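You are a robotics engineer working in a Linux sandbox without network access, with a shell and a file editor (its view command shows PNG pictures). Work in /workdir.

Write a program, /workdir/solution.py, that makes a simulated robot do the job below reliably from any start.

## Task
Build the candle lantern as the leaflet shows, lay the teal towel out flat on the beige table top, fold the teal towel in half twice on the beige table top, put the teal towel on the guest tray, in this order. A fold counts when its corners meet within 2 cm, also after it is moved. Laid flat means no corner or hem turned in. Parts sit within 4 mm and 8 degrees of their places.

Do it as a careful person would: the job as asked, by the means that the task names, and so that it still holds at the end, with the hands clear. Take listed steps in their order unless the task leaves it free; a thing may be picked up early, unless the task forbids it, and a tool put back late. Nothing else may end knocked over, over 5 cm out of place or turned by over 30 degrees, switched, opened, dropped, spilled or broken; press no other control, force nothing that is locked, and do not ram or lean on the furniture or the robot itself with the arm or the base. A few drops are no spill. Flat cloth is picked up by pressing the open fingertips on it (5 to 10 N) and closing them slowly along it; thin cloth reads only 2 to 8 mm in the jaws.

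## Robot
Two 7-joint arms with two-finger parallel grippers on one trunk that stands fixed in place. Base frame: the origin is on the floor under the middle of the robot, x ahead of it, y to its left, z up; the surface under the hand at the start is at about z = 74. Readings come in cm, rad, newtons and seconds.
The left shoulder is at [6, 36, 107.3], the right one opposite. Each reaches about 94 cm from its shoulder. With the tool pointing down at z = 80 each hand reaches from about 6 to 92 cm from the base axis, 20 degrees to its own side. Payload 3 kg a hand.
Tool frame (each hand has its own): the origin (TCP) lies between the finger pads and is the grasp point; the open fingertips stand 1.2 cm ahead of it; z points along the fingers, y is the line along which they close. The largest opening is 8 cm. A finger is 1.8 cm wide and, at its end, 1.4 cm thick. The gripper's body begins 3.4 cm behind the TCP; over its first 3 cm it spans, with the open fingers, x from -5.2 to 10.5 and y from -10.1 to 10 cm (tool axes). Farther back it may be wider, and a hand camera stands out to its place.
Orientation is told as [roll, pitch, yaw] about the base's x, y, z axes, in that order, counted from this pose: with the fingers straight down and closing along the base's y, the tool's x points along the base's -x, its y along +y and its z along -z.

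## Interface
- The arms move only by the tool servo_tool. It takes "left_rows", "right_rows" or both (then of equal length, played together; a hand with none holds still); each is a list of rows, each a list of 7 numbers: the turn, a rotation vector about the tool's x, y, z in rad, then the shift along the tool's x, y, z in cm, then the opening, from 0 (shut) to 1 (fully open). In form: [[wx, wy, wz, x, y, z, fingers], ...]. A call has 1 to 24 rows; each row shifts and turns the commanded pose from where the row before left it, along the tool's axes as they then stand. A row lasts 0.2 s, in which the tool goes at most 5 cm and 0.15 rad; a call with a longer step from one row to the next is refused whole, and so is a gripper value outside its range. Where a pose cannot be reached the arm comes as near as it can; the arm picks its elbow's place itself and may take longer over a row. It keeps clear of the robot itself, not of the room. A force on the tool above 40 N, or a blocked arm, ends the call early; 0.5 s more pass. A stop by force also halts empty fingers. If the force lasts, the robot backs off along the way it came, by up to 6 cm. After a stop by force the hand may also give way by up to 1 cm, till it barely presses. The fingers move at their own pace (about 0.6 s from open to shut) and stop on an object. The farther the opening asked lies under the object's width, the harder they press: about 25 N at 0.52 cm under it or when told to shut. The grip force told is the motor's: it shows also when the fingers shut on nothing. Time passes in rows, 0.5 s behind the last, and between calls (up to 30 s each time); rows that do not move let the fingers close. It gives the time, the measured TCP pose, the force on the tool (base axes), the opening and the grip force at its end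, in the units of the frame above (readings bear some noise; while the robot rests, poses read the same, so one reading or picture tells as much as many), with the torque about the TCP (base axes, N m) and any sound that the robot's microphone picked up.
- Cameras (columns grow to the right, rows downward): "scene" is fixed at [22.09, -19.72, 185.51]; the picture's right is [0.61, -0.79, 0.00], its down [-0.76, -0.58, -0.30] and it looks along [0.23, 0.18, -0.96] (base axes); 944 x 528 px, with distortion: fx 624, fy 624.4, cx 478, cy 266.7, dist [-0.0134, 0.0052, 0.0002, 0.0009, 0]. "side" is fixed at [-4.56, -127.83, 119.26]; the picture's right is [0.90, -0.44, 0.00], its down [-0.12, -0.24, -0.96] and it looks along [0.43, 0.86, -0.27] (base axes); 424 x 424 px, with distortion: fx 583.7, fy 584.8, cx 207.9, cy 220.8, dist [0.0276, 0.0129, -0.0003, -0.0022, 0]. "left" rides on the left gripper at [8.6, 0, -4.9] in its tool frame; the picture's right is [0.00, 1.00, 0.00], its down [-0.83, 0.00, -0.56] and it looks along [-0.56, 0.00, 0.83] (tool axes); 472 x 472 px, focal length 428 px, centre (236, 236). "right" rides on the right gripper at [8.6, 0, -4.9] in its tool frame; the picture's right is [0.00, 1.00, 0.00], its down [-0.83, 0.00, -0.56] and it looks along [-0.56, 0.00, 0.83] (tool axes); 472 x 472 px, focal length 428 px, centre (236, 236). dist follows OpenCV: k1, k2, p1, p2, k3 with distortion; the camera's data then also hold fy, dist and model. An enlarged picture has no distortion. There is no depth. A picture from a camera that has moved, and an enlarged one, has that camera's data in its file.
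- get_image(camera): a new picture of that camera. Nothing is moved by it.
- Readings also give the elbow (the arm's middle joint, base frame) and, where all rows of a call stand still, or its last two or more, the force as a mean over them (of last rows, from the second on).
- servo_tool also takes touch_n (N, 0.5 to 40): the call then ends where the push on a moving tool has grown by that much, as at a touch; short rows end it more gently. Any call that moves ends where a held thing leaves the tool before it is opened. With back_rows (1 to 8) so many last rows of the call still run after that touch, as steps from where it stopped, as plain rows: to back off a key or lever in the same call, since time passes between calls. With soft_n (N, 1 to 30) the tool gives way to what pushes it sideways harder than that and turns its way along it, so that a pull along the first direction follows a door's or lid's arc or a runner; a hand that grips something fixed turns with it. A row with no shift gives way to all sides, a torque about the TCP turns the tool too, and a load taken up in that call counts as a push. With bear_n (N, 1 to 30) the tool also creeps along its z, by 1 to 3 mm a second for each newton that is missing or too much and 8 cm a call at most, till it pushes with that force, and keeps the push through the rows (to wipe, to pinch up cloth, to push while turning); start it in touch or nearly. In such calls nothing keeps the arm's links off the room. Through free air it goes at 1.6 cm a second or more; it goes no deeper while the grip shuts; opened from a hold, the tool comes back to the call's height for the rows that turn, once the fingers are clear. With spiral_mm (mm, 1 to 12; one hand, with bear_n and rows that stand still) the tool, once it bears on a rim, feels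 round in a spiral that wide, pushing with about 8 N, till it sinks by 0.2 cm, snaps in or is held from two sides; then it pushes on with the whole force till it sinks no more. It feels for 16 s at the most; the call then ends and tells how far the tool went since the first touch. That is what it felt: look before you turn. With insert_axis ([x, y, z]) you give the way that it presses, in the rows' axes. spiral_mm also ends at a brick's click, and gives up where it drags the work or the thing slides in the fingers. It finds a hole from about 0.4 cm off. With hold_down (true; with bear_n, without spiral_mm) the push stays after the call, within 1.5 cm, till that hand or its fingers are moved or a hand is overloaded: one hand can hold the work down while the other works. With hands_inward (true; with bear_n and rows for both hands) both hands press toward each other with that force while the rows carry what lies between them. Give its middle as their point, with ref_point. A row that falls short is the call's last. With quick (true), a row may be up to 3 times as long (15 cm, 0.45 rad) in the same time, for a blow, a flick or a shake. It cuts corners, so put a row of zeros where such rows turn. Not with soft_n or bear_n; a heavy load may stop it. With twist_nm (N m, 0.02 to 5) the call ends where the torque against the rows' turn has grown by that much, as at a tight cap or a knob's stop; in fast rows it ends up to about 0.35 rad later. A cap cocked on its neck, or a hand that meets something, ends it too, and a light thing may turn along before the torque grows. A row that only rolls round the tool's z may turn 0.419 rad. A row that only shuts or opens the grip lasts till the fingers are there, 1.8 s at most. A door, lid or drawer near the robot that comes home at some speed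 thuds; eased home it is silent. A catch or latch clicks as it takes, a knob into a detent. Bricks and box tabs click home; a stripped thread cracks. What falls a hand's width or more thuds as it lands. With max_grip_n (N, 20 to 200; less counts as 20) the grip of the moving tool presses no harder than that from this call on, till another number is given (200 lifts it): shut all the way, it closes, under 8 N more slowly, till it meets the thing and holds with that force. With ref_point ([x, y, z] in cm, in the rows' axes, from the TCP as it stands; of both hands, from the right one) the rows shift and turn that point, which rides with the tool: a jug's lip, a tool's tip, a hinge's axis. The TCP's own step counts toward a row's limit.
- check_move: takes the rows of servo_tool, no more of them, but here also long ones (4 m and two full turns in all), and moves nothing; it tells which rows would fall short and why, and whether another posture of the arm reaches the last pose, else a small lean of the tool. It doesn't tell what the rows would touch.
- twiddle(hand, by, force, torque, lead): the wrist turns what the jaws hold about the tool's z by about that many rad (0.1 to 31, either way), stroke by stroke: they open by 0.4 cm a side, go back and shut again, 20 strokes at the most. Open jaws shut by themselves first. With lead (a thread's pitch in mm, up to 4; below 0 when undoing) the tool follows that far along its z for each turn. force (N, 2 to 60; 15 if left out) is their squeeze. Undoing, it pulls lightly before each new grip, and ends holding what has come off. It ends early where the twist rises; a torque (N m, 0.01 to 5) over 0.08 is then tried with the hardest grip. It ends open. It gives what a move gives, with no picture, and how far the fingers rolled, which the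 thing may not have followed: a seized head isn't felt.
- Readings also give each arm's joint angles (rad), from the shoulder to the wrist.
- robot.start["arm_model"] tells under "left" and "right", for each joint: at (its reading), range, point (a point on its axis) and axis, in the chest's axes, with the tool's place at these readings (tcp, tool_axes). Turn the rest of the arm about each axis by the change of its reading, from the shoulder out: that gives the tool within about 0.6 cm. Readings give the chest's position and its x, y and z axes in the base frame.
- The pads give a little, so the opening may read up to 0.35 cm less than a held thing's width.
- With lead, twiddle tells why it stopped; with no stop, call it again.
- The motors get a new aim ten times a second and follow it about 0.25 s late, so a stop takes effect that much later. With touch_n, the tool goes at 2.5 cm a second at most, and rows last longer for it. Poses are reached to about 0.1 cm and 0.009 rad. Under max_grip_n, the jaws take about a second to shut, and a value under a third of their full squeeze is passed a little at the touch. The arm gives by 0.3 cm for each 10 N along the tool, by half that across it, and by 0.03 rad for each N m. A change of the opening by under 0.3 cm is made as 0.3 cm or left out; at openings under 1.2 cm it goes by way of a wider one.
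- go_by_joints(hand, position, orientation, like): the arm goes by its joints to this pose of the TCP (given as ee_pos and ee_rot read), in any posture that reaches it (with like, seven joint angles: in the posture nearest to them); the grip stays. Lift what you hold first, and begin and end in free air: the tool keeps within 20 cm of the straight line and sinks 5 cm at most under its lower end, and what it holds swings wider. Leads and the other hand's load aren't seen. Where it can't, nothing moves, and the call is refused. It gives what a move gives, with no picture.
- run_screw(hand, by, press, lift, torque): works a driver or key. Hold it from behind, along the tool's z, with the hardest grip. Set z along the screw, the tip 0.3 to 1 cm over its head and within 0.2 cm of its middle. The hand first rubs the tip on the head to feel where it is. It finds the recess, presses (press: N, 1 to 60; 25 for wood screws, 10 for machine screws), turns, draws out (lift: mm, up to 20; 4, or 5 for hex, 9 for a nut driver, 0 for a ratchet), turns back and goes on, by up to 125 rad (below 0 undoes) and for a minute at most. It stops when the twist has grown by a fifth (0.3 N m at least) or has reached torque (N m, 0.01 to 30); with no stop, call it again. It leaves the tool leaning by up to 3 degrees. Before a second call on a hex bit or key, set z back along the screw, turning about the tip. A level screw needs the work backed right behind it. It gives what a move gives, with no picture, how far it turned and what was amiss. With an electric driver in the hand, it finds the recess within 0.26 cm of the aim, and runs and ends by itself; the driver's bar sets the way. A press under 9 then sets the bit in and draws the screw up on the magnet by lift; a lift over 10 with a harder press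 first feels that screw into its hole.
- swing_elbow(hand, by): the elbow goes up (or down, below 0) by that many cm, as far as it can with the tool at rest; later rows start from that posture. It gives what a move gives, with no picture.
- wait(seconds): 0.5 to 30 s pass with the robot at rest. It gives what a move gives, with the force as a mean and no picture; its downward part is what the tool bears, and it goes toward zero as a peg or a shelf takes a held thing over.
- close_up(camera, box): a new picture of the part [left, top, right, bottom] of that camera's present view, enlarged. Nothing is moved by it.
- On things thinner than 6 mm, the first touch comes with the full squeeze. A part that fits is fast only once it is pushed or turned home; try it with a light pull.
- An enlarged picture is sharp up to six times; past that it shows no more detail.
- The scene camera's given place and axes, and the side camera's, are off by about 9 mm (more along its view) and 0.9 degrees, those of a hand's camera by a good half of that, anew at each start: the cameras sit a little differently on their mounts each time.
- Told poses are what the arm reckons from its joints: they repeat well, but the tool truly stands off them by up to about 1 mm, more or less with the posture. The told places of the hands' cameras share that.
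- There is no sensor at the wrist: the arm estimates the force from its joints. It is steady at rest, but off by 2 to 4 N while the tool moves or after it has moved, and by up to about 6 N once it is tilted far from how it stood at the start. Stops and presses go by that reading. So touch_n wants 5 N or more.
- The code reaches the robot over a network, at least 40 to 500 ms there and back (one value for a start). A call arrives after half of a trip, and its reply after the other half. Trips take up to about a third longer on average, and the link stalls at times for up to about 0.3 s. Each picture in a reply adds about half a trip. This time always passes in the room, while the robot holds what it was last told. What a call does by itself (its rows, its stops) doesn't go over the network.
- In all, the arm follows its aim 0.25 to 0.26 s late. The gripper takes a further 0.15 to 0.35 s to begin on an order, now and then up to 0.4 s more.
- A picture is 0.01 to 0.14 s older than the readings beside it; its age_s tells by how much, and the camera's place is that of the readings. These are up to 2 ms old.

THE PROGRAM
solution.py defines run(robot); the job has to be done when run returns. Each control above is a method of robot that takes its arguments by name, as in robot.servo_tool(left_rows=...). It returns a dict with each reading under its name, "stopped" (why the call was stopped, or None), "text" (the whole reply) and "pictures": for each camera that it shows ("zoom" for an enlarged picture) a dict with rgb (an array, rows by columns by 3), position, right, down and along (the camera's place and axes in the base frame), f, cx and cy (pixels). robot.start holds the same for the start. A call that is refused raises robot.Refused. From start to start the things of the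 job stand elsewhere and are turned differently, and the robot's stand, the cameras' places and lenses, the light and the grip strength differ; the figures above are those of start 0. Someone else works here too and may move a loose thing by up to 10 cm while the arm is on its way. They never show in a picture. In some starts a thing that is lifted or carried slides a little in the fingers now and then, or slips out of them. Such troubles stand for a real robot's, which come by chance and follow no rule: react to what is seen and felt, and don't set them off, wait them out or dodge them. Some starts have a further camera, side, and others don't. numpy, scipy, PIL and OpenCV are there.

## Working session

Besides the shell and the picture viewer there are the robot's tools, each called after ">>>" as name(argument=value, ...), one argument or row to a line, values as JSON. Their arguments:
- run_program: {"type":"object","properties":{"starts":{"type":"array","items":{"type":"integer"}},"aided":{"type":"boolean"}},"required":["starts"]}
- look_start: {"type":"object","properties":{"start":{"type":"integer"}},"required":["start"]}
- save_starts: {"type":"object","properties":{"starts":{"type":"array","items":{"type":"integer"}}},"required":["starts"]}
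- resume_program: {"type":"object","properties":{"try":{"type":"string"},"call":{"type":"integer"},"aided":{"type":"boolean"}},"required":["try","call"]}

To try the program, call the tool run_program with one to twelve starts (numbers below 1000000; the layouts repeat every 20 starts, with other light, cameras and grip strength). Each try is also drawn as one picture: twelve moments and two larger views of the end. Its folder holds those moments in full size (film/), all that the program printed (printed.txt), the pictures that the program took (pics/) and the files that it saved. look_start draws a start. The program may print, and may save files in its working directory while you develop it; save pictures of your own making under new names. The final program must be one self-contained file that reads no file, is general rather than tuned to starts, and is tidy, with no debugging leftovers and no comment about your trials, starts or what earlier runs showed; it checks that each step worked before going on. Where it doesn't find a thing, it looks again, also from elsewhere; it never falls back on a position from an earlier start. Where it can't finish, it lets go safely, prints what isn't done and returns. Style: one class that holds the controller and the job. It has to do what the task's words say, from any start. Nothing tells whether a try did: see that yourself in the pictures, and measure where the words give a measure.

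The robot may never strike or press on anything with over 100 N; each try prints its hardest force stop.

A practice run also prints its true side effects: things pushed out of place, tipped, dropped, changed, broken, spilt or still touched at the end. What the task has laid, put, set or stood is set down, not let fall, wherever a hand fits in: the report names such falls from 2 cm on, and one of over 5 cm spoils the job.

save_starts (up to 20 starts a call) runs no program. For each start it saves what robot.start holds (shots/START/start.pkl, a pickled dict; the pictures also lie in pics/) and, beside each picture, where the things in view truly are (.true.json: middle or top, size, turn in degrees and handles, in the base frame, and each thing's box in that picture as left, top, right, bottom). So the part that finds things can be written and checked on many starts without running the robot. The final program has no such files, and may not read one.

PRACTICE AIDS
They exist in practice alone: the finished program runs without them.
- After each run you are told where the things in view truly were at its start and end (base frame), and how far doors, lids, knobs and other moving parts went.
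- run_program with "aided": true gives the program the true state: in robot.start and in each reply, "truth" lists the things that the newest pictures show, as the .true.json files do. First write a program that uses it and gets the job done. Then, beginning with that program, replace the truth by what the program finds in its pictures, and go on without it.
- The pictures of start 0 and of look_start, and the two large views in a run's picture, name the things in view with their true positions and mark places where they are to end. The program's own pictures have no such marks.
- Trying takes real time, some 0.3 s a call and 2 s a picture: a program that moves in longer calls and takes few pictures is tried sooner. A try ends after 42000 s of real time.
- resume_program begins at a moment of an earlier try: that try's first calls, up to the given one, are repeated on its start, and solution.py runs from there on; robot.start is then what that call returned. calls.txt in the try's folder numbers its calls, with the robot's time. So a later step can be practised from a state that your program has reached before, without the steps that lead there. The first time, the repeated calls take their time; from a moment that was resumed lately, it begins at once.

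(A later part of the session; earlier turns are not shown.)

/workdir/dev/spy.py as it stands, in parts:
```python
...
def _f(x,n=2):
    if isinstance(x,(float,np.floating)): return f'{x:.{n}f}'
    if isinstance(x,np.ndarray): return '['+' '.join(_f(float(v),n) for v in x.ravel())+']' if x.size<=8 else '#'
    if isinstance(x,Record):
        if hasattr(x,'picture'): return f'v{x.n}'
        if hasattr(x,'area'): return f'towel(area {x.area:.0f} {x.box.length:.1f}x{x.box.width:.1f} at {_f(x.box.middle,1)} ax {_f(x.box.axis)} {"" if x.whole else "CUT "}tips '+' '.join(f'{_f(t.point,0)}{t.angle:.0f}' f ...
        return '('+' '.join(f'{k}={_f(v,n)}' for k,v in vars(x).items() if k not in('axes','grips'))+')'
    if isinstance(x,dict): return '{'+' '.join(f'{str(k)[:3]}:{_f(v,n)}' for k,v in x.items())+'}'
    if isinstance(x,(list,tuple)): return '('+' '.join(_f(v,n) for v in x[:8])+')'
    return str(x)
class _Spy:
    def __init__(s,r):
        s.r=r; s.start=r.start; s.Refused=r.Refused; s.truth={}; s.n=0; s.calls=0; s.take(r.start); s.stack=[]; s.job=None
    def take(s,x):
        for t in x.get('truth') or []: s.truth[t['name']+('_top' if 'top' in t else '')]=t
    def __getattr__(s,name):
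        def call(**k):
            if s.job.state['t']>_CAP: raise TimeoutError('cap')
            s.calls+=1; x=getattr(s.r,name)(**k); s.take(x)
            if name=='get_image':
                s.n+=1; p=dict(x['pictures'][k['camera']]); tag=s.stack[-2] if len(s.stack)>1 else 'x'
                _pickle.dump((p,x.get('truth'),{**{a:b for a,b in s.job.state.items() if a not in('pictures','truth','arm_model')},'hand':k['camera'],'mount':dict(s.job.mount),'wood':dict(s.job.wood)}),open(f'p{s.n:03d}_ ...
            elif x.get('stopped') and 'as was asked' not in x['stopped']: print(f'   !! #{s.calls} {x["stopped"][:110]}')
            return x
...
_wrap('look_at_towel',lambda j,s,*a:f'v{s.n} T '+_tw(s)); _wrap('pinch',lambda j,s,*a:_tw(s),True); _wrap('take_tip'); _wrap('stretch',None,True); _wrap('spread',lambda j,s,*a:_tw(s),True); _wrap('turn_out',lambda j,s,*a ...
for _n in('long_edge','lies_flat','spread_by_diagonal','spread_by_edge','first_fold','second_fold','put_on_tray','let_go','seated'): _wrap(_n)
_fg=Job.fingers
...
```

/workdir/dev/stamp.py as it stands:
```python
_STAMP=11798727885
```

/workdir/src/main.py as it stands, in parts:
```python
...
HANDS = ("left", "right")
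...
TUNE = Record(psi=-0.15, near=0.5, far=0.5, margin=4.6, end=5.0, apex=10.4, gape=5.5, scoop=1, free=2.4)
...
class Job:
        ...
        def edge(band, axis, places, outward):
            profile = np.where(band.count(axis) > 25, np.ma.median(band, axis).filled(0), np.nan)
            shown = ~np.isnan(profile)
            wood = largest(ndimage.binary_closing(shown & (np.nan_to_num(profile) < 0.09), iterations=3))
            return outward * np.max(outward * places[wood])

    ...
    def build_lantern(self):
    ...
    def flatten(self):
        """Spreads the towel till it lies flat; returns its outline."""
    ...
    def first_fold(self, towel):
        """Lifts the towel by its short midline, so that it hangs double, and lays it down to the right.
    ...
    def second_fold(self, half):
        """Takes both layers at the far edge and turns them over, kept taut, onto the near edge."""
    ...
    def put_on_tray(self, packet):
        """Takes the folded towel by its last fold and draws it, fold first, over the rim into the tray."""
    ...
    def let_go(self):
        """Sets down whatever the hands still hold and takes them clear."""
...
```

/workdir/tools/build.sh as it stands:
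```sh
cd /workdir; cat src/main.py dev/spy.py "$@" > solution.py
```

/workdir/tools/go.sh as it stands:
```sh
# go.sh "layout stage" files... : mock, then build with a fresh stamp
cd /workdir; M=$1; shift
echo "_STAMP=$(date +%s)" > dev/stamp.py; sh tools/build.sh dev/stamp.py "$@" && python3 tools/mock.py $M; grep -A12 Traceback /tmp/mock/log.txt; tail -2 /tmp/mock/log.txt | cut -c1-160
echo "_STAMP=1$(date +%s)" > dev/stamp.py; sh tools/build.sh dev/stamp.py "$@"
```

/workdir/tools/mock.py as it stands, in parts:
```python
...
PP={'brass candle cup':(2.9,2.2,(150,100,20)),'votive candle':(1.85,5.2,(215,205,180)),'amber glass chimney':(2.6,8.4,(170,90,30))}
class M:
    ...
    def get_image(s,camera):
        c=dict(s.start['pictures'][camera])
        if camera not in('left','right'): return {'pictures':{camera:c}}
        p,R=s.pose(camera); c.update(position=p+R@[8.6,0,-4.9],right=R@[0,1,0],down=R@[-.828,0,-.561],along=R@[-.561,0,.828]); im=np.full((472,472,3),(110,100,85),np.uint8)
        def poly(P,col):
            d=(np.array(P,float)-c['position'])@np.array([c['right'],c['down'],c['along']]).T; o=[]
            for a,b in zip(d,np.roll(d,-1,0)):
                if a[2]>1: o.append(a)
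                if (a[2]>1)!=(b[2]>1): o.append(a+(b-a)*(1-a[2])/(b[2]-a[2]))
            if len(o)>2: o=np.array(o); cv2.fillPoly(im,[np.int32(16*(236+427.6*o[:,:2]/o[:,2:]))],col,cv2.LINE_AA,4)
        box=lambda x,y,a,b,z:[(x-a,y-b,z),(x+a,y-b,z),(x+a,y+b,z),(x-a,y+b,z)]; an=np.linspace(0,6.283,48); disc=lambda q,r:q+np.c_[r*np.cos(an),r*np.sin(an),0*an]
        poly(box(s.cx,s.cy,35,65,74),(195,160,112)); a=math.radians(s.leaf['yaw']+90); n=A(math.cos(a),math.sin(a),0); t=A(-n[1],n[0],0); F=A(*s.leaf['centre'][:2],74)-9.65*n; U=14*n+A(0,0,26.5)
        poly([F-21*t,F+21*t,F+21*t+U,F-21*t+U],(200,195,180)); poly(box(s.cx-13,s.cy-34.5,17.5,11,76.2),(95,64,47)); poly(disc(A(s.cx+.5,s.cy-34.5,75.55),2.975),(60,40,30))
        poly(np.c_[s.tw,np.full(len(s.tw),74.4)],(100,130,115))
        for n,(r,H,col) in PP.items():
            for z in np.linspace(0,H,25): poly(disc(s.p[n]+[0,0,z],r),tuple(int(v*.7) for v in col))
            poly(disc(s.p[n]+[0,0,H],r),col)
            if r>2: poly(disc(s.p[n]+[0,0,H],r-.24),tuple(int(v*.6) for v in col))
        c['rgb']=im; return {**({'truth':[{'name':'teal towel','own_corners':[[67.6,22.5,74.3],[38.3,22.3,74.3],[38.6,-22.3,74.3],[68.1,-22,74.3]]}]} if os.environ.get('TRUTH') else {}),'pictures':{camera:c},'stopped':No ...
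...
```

```bash
cd /workdir; python3 tools/fd.py 040 2>&1 | tail -50
```

```text
040_40 ps-0.12 ne0.6 fa-0.06 ma4.2 en2.71 ap11.74 ro0.55
     half n[-1.0  0.3] f[-1.0  0.9] z[0.7 1.5 0.8 0.3] | L2[-0.9  0.4] L3[26.0 -0.4] L4[25.2 -1.4] z[0.7 1.6 4.7 2.4] S0.1 D26.9
040_42 ps-0.5 ne0.57 fa0.1 ma4.6 en2.26 ap12.22 ro0
040_43 ps-0.06 ne0.55 fa-0.16 ma4.6 en3.54 ap11.31 ro0
     half n[-0.3  0.8] f[-0.3  0.4] z[0.3 0.8 0.8 0.3] | L2[-0.2  0.9] L3[-3.8 -0.4] L4[-2.3 -0.9] z[0.3 0.9 0.9 2.6] S1.7 D3.8
040_43 ps-0.2 ne0.7 fa-0.17 ma4.6 en2.3 ap12.3 ro0.3
     half n[-0.4  0.1] f[-0.6  0.6] z[0.3 1.5 0.9 0.3] | L2[-0.5  0.2] L3[-3.9  0.6] L4[ 0.0 -0.3] z[0.3 0.9 0.0 2.0] S4.4 D4.0
040_46 ps-0.07 ne0.61 fa0.53 ma4.6 en2.22 ap12.27 ro0
     half n[-2.5 -4.0] f[-2.9  5.2] z[0.3 0.7 0.3 0.3] | L2[-2.5 -4.0] L3[25.3  4.3] L4[29.2  0.1] z[0.3 0.7 0.3 0.3] S6.5 D32.0
040_46 ps-0.34 ne0.93 fa-0.11 ma4.6 en3.56 ap11.33 ro0.3
040_49 ps-0.05 ne0.76 fa0.41 ma4.2 en3.59 ap12.4 ro0.3
     half n[-0.9  0.6] f[-1.2  1.0] z[0.3 1.0 1.5 0.6] | L2[-0.9  0.6] L3[-2.4  1.6] L4[-1.7  0.6] z[0.3 0.7 0.5 1.9] S1.6 D2.9
040_51 ps-0.17 ne0.76 fa-0.13 ma4.6 en3.29 ap11.75 ro0
     half n[-0.7 -0.1] f[-1.1  0.7] z[0.3 0.8 0.9 0.3] | L2[-0.8 -0.1] L3[-3.2  0.1] L4[-2.0 -0.0] z[0.3 0.8 0.8 2.7] S2.0 D3.2
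040_54 ps-0.21 ne0.62 fa0.05 ma4.6 en2.26 ap11.64 ro0
     half n[-0.6  0.2] f[-0.7  1.1] z[0.3 0.9 0.7 0.4] | L2[-0.6  0.2] L3[-3.8  0.2] L4[-2.7 -1.1] z[ 0.3  0.7 -1.3  2.6] S1.8 D3.8
040_59 ps-0.41 ne0.83 fa-0.21 ma4.6 en3.22 ap11.53 ro0.3
```

```bash
cd /workdir && python3 - <<'E'
s=open('dev/spy.py').read()
s=s.replace("if k not in('axes','grips'))","if k not in('axes','grips','tips','view'))")
s=s.replace("""            s.calls+=1; x=getattr(s.r,name)(**k); s.take(x)
""","""            s.calls+=1; x=getattr(s.r,name)(**k); s.take(x)
            if 'left_elbow' in x: print(s.calls,x['t'],s.stack[-1:],*[x[h+q] for h in HANDS for q in('_ee_pos','_elbow','_wrist_force','_finger_gap')],x['left_joint angles'],file=s.arm,flush=True)
""")
s=s.replace("s.stack=[]; s.job=None","s.stack=[]; s.job=None; s.arm=open('arm.txt','w')")
s=s.replace("for _n in('long_edge',","for _n in('trail','long_edge',")
open('dev/spy.py','w').write(s)
E
cat > dev/b1.py <<'E'
import os, random, json
_CAP=960
_R=random.Random(os.urandom(8))
def _K(j): return np.array(j.robot.truth.get('teal towel',{}).get('own_corners',np.zeros((4,3))))-[0,0,74]
def _rec(j,tag,**k): print('DATA',json.dumps(dict(tag=tag,t=j.state['t'],v=j.robot.n,K=_K(j).round(2).tolist(),**k)),flush=True)
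def _draw(R): TUNE.__dict__.update(psi=R.uniform(-.2,-.08),near=R.uniform(.45,.65),far=R.uniform(.2,.7),margin=R.choice([4.2,4.6,4.6,5.0]),end=R.uniform(4.2,5.8),apex=R.uniform(9.8,11.4),gape=R.choice([3.2,5.5]))
_se=Job.spread_by_edge
def _edge(self,edge):
    TUNE.scoop=_R.choice([0,1]); TUNE.free=_R.choice([2.4,6]); print('VARIANT',TUNE.scoop,TUNE.free,'far' if edge.outward[0]>0 else 'near'); return _se(self,edge)
Job.spread_by_edge=_edge
def _job(j):
    j.build_lantern()
    while True:
        _draw(_R); towel=j.flatten(); _rec(j,'flat',**{k:round(v,2) for k,v in vars(TUNE).items() if k not in('scoop','free')})
        globals()['_CAP']=max(_CAP,min(j.state['t']+130,1040))
        try:
            try: half=j.first_fold(towel)
            finally: _rec(j,'half')
            try: p=j.second_fold(half)
            finally: _rec(j,'packet')
            K=_K(j)[:,:2]
            if j.state['t']>660 or max(np.linalg.norm(a-b) for a in K for b in K)<2.8 or _R.random()<.4:
                try: j.put_on_tray(p)
                finally: _rec(j,'tray')
        except RuntimeError as e:
            print('Setback:',e); j.let_go()
        if j.state['t']>790: return
E
TRUTH=1 sh tools/go.sh "18" dev/b1.py; grep -v '^ *$' /tmp/mock/log.txt | cut -c1-170 | sed -n '40,110p'
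```

```text
Traceback (most recent call last):
  File "/workdir/solution.py", line 1223, in run
    try: _job(j)
         ~~~~^^^
  File "/workdir/solution.py", line 1240, in _job
    _draw(_R); towel=j.flatten(); _rec(j,'flat',**{k:round(v,2) for k,v in vars(TUNE).items() if k not in('scoop','free')})
                     ~~~~~~~~~^^
  File "/workdir/solution.py", line 956, in flatten
    towel = self.look_at_towel()
  File "/workdir/solution.py", line 1176, in w
    r=fn(self,*a,**k); out=_f(r);
  File "/workdir/solution.py", line 687, in look_at_towel
    self.park("left")
TimeoutError: cap
END 960.5000000000005 real 10
140s #109  foot_offset v35 chimney -> -0.01 
149s #115   sight_ring right -> ([73.91 -48.50 83.35] v36) 
149s #115  seated chimney -> True 
149s #115 insert chimney -0.0 -> None  | R[76.4 -48.5 96.3] g8.0 f[0 0 0]
153s #117 look_at_towel  -> towel(area 259 20.0x19.8 at [64.0 -14.3] ax [0.00 1.00] tips [54 -5]49 [56 -23]70 [74 -4]87 [73 -24]106 [57 -5]146) v37 T [67.6 22.5 0.3] [38.
153s #117 lies_flat  -> False 
153s #117 long_edge  -> None 
164s #123   pinch 5.0 -> () [67.6 22.5 0.3] [38.3 22.3 0.3] [38.6 -22.3 0.3] [68.1 -22.0 0.3] open None | R[70.6 -21.7 77.6] g1.6 f[0 0 0]
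164s #123  take_tip right -> 1.57 
172s #128  trail right -> (point=[73.60 -4.40] inward=[-0.70 -0.71] angle=87.55) 
187s #134   pinch 6.0 -> () [67.6 22.5 0.3] [38.3 22.3 0.3] [38.6 -22.3 0.3] [68.1 -22.0 0.3] open None | L[71.9 -7.1 77.6] g1.6 f[0 0 0] R[56.4 -27.0 96.0] g1.6 f[0 0 0]
187s #134  take_tip left -> 0.00 
195s #136  stretch 31.2 -> 54.00  | L[62.7 27.0 108.0] g1.6 f[0 0 0] R[62.7 -27.0 108.0] g1.6 f[0 0 0]
199s #139  spread 50.0 25.5 5.0 -> None [67.6 22.5 0.3] [38.3 22.3 0.3] [38.6 -22.3 0.3] [68.1 -22.0 0.3] open None | L[44.7 25.0 76.4] g1.6 f[0 0 0] R[44.7 -25.0 76.4] g
201s #140  release  -> None [67.6 22.5 0.3] [38.3 22.3 0.3] [38.6 -22.3 0.3] [68.1 -22.0 0.3] open None | L[44.7 25.0 76.6] g4.0 f[0 0 0] R[44.7 -25.0 76.6] g4.0 f[0 0 0]
202s #141 spread_by_diagonal  -> None 
210s #145 look_at_towel  -> towel(area 846 53.0x24.6 at [57.0 0.0] ax [0.00 1.00] tips [45 -26]78 [45 26]78 [69 -10]99 [69 10]99) v41 T [67.6 22.5 0.3] [38.3 22.3 0.3] [3
210s #145 lies_flat  -> False 
210s #145 long_edge  -> None 
224s #152   pinch 5.0 -> () [67.6 22.5 0.3] [38.3 22.3 0.3] [38.6 -22.3 0.3] [68.1 -22.0 0.3] open None | L[66.0 9.7 77.6] g1.6 f[0 0 0]
224s #152  take_tip left -> -1.57 
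231s #157  trail left -> (point=[44.80 -24.80] inward=[0.70 0.71] angle=154.72) 
243s #163   pinch 6.0 -> () [67.6 22.5 0.3] [38.3 22.3 0.3] [38.6 -22.3 0.3] [68.1 -22.0 0.3] open None | L[56.4 27.0 96.0] g1.6 f[0 0 0] R[46.4 -23.5 77.6] g1.6 f[0 0 0]
243s #163  take_tip right -> 0.00 
246s #165  stretch 54.7 -> 54.00  | L[62.7 27.0 108.0] g1.6 f[0 0 0] R[62.7 -27.0 108.0] g1.6 f[0 0 0]
250s #168  spread 50.0 25.5 5.0 -> None [67.6 22.5 0.3] [38.3 22.3 0.3] [38.6 -22.3 0.3] [68.1 -22.0 0.3] open None | L[44.7 25.0 76.4] g1.6 f[0 0 0] R[44.7 -25.0 76.4] g
252s #169  release  -> None [67.6 22.5 0.3] [38.3 22.3 0.3] [38.6 -22.3 0.3] [68.1 -22.0 0.3] open None | L[44.7 25.0 76.6] g4.0 f[0 0 0] R[44.7 -25.0 76.6] g4.0 f[0 0 0]
253s #170 spread_by_diagonal  -> None 
260s #174 look_at_towel  -> towel(area 1320 44.6x29.6 at [55.5 0.0] ax [0.00 1.00] tips [41 -22]108 [41 22]108 [70 -22]108 [70 22]108) v45 T [67.6 22.5 0.3] [38.3 22.3 0.
260s #174 lies_flat  -> True 
DATA {"tag": "flat", "t": 259.9, "v": 45, "K": [[67.6, 22.5, 0.3], [38.3, 22.3, 0.3], [38.6, -22.3, 0.3], [68.1, -22.0, 0.3]], "psi": -0.17, "near": 0.47, "far": 0.51, "m
271s #179  pinch 6.0 -> () [67.6 22.5 0.3] [38.3 22.3 0.3] [38.6 -22.3 0.3] [68.1 -22.0 0.3] open None | L[67.3 0.2 77.6] g1.6 f[0 0 0] R[43.8 0.3 77.6] g1.6 f[0 0 0]
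278s #183  release  -> None [67.6 22.5 0.3] [38.3 22.3 0.3] [38.6 -22.3 0.3] [68.1 -22.0 0.3] open None | L[66.5 -11.7 77.2] g4.0 f[0 0 0] R[43.4 -11.7 77.2] g4.0 f[0 0 0
285s #187  look_at_towel  -> towel(area 669 29.6x22.6 at [54.9 -0.4] ax [-1.00 0.00] tips [40 -11]108 [40 11]108 [70 -11]108 [70 11]108) v46 T [67.6 22.5 0.3] [38.3 22.3 
285s #187 first_fold  -> towel(area 669 29.6x22.6 at [54.9 -0.4] ax [-1.00 0.00] tips [40 -11]108 [40 11]108 [70 -11]108 [70 11]108) 
DATA {"tag": "half", "t": 285.40000000000003, "v": 46, "K": [[67.6, 22.5, 0.3], [38.3, 22.3, 0.3], [38.6, -22.3, 0.3], [68.1, -22.0, 0.3]]}
296s #192  pinch 5.0 2.8 -> () [67.6 22.5 0.3] [38.3 22.3 0.3] [38.6 -22.3 0.3] [68.1 -22.0 0.3] open None | L[66.3 8.0 77.4] g1.6 f[0 0 0] R[66.3 -8.8 77.4] g1.6 f[0 0 0
301s #194   release 5.5 -> None [67.6 22.5 0.3] [38.3 22.3 0.3] [38.6 -22.3 0.3] [68.1 -22.0 0.3] open None | L[46.4 8.0 78.2] g5.5 f[0 0 0] R[46.4 -8.8 78.2] g5.5 f[0 0 
303s #195  turn_out 5.5 -> None [67.6 22.5 0.3] [38.3 22.3 0.3] [38.6 -22.3 0.3] [68.1 -22.0 0.3] open None | L[40.0 8.0 86.2] g5.5 f[0 0 0] R[40.0 -8.8 86.2] g5.5 f[0 0 
311s #199  look_at_towel  -> towel(area 352 22.6x15.6 at [48.7 -0.4] ax [0.00 1.00] tips [41 -11]108 [41 11]108 [56 -11]108 [56 11]108) v47 T [67.6 22.5 0.3] [38.3 22.3 0
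311s #199 second_fold  -> towel(area 352 22.6x15.6 at [48.7 -0.4] ax [0.00 1.00] tips [41 -11]108 [41 11]108 [56 -11]108 [56 11]108) 
DATA {"tag": "packet", "t": 311.30000000000007, "v": 47, "K": [[67.6, 22.5, 0.3], [38.3, 22.3, 0.3], [38.6, -22.3, 0.3], [68.1, -22.0, 0.3]]}
313s #201 look_at_towel  -> towel(area 352 22.6x15.6 at [48.7 -0.4] ax [0.00 1.00] tips [41 -11]108 [41 11]108 [56 -11]108 [56 11]108) v48 T [67.6 22.5 0.3] [38.3 22.3 0.
313s #201 lies_flat  -> False 
313s #201 long_edge  -> None 
327s #208   pinch 5.0 -> () [67.6 22.5 0.3] [38.3 22.3 0.3] [38.6 -22.3 0.3] [68.1 -22.0 0.3] open None | L[43.3 8.4 77.6] g1.6 f[0 0 0]
327s #208  take_tip left -> -1.57 
334s #213  trail left -> (point=[41.00 -11.40] inward=[0.73 0.68] angle=107.92) 
346s #219   pinch 6.0 -> () [67.6 22.5 0.3] [38.3 22.3 0.3] [38.6 -22.3 0.3] [68.1 -22.0 0.3] open None | L[56.4 27.0 96.0] g1.6 f[0 0 0] R[43.4 -9.1 77.6] g1.6 f[0 0 0]
346s #219  take_tip right -> 0.00 
351s #221  stretch 42.5 -> 54.00  | L[62.7 27.0 108.0] g1.6 f[0 0 0] R[62.7 -27.0 108.0] g1.6 f[0 0 0]
356s #224  spread 50.0 25.5 5.0 -> None [67.6 22.5 0.3] [38.3 22.3 0.3] [38.6 -22.3 0.3] [68.1 -22.0 0.3] open None | L[44.7 25.0 76.4] g1.6 f[0 0 0] R[44.7 -25.0 76.4] g
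358s #225  release  -> None [67.6 22.5 0.3] [38.3 22.3 0.3] [38.6 -22.3 0.3] [68.1 -22.0 0.3] open None | L[44.7 25.0 76.6] g4.0 f[0 0 0] R[44.7 -25.0 76.6] g4.0 f[0 0 0]
359s #226 spread_by_diagonal  -> None 
367s #232 look_at_towel  -> towel(area 343 22.6x15.2 at [45.0 -22.5] ax [-1.00 0.00] tips [34 -30]108 [34 -15]108 [56 -30]108 [56 -15]108) v53 T [67.6 22.5 0.3] [38.3 22.
367s #232 lies_flat  -> False 
367s #232 long_edge  -> None 
379s #238   pinch 5.0 -> () [67.6 22.5 0.3] [38.3 22.3 0.3] [38.6 -22.3 0.3] [68.1 -22.0 0.3] open None | R[36.1 -17.4 77.6] g1.6 f[0 0 0]
379s #238  take_tip right -> -1.57 
394s #248  trail right -> RAISED the towel's hanging end was not found 
394s #248 spread_by_diagonal  -> RAISED the towel's hanging end was not found 
Setback: the towel's hanging end was not found
406s #253  release  -> None [67.6 22.5 0.3] [38.3 22.3 0.3] [38.6 -22.3 0.3] [68.1 -22.0 0.3] open None | R[52.4 -12.0 78.2] g4.0 f[0 0 0]
410s #255 let_go  -> None 
413s #257 look_at_towel  -> towel(area 340 22.4x15.2 at [52.7 -9.5] ax [-1.00 0.00] tips [42 -17]108 [42 -2]108 [64 -17]108 [64 -2]108) v57 T [67.6 22.5 0.3] [38.3 22.3 0
413s #257 lies_flat  -> False 
413s #257 long_edge  -> None 
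424s #263   pinch 5.0 -> () [67.6 22.5 0.3] [38.3 22.3 0.3] [38.6 -22.3 0.3] [68.1 -22.0 0.3] open None | R[43.7 -14.6 77.6] g1.6 f[0 0 0]
424s #263  take_tip right -> 1.57 
431s #268  trail right -> (point=[41.60 -2.20] inward=[0.73 -0.68] angle=107.92) 
443s #274   pinch 6.0 -> () [67.6 22.5 0.3] [38.3 22.3 0.3] [38.6 -22.3 0.3] [68.1 -22.0 0.3] open None | L[43.9 -4.6 77.6] g1.6 f[0 0 0] R[56.4 -27.0 96.0] g1.6 f[0 0 0]
```

```bash
cd /workdir && python3 - <<'E'
s=open('tools/mock.py').read()
s=s.replace("""        for n,(r,H,col) in PP.items():
            for z""","""        if s.stage==1: poly(np.c_[[s.tw[0],s.tw[0]+(.3,0),s.tw[3]+(-.3,-1),s.tw[3]+(-.6,-1)],np.full(4,74.8)],(70,95,85))
        for n,(r,H,col) in PP.items():
            for z""")
open('tools/mock.py','w').write(s)
E
sh tools/go.sh "2"; grep -E 'long_edge|spread_by|fold|tray|Done|Setback' /tmp/mock/log.txt | cut -c1-200; for k in 1 2 3; do TRUTH=1 sh tools/go.sh "1$k" dev/b1.py | tail -2; grep -E 'VARIANT|spread_by_edge' /tmp/mock/log.txt | head -4; done; head -3 /tmp/mock/arm.txt
```

```text
Done: the lantern is built and the folded towel lies on the tray.
END 346.1 real 6
4s #3  find_tray  -> v1 (middle=[45.40 -38.50] length=35.00 width=22.00 axis=[1.00 -0.00])
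27s #26  find_tray  -> v13 (middle=[45.40 -38.50] length=35.00 width=22.00 axis=[1.00 -0.00])
176s #132 long_edge  -> None 
223s #156 spread_by_diagonal  -> None 
231s #160 long_edge  -> (cost=-24.52 turn=0.57 outward=[0.84 -0.54]) 
257s #172 spread_by_edge  -> None 
292s #189 first_fold  -> towel(area 669 29.6x22.6 at [42.5 1.2] ax [-1.00 0.00] tips [28 -10]108 [28 12]108 [57 -10]108 [57 12]108) 
319s #201 second_fold  -> towel(area 352 22.6x15.6 at [36.9 1.2] ax [0.00 1.00] tips [29 -10]108 [29 12]108 [45 -10]108 [45 12]108) 
345s #213 put_on_tray  -> None 
Done: the lantern is built and the folded towel lies on the tray.
TimeoutError: cap
END 960.3000000000009 real 9
VARIANT 1 2.4 far
260s #174 spread_by_edge  -> None 
TimeoutError: cap
END 961.6000000000013 real 9
VARIANT 0 2.4 far
258s #174 spread_by_edge  -> None 
TimeoutError: cap
END 961.0000000000014 real 10
VARIANT 1 6 far
254s #168 spread_by_edge  -> None 
1 1.7000000000000002 ['survey'] [45.83, 28.0, 121.58] [9.0, 35.91, 139.81] [0.0, 0.0, 0.0] 8.0 [62.6, -14.16, 104.94] [19.4, -31.2, 136.7] [0.0, 0.0, 0.0] 8.02 [0.017, -0.164, 0.007, 2.419, 0.002, 0.887, 0.023]
2 4.0 ['find_tray'] [45.83, 28.0, 121.58] [9.0, 35.91, 139.81] [0.0, 0.0, 0.0] 8.0 [45.03, -40.0, 121.78] [19.4, -31.2, 136.7] [0.0, 0.0, 0.0] 8.0 [0.017, -0.164, 0.007, 2.419, 0.002, 0.887, 0.023]
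5 5.5 ['part_views'] [61.39, 23.4, 117.85] [9.0, 35.91, 139.81] [0.0, 0.0, 0.0] 8.0 [45.03, -40.0, 121.78] [19.4, -31.2, 136.7] [0.0, 0.0, 0.0] 8.0 [0.017, -0.164, 0.007, 2.419, 0.002, 0.887, 0.023]
```

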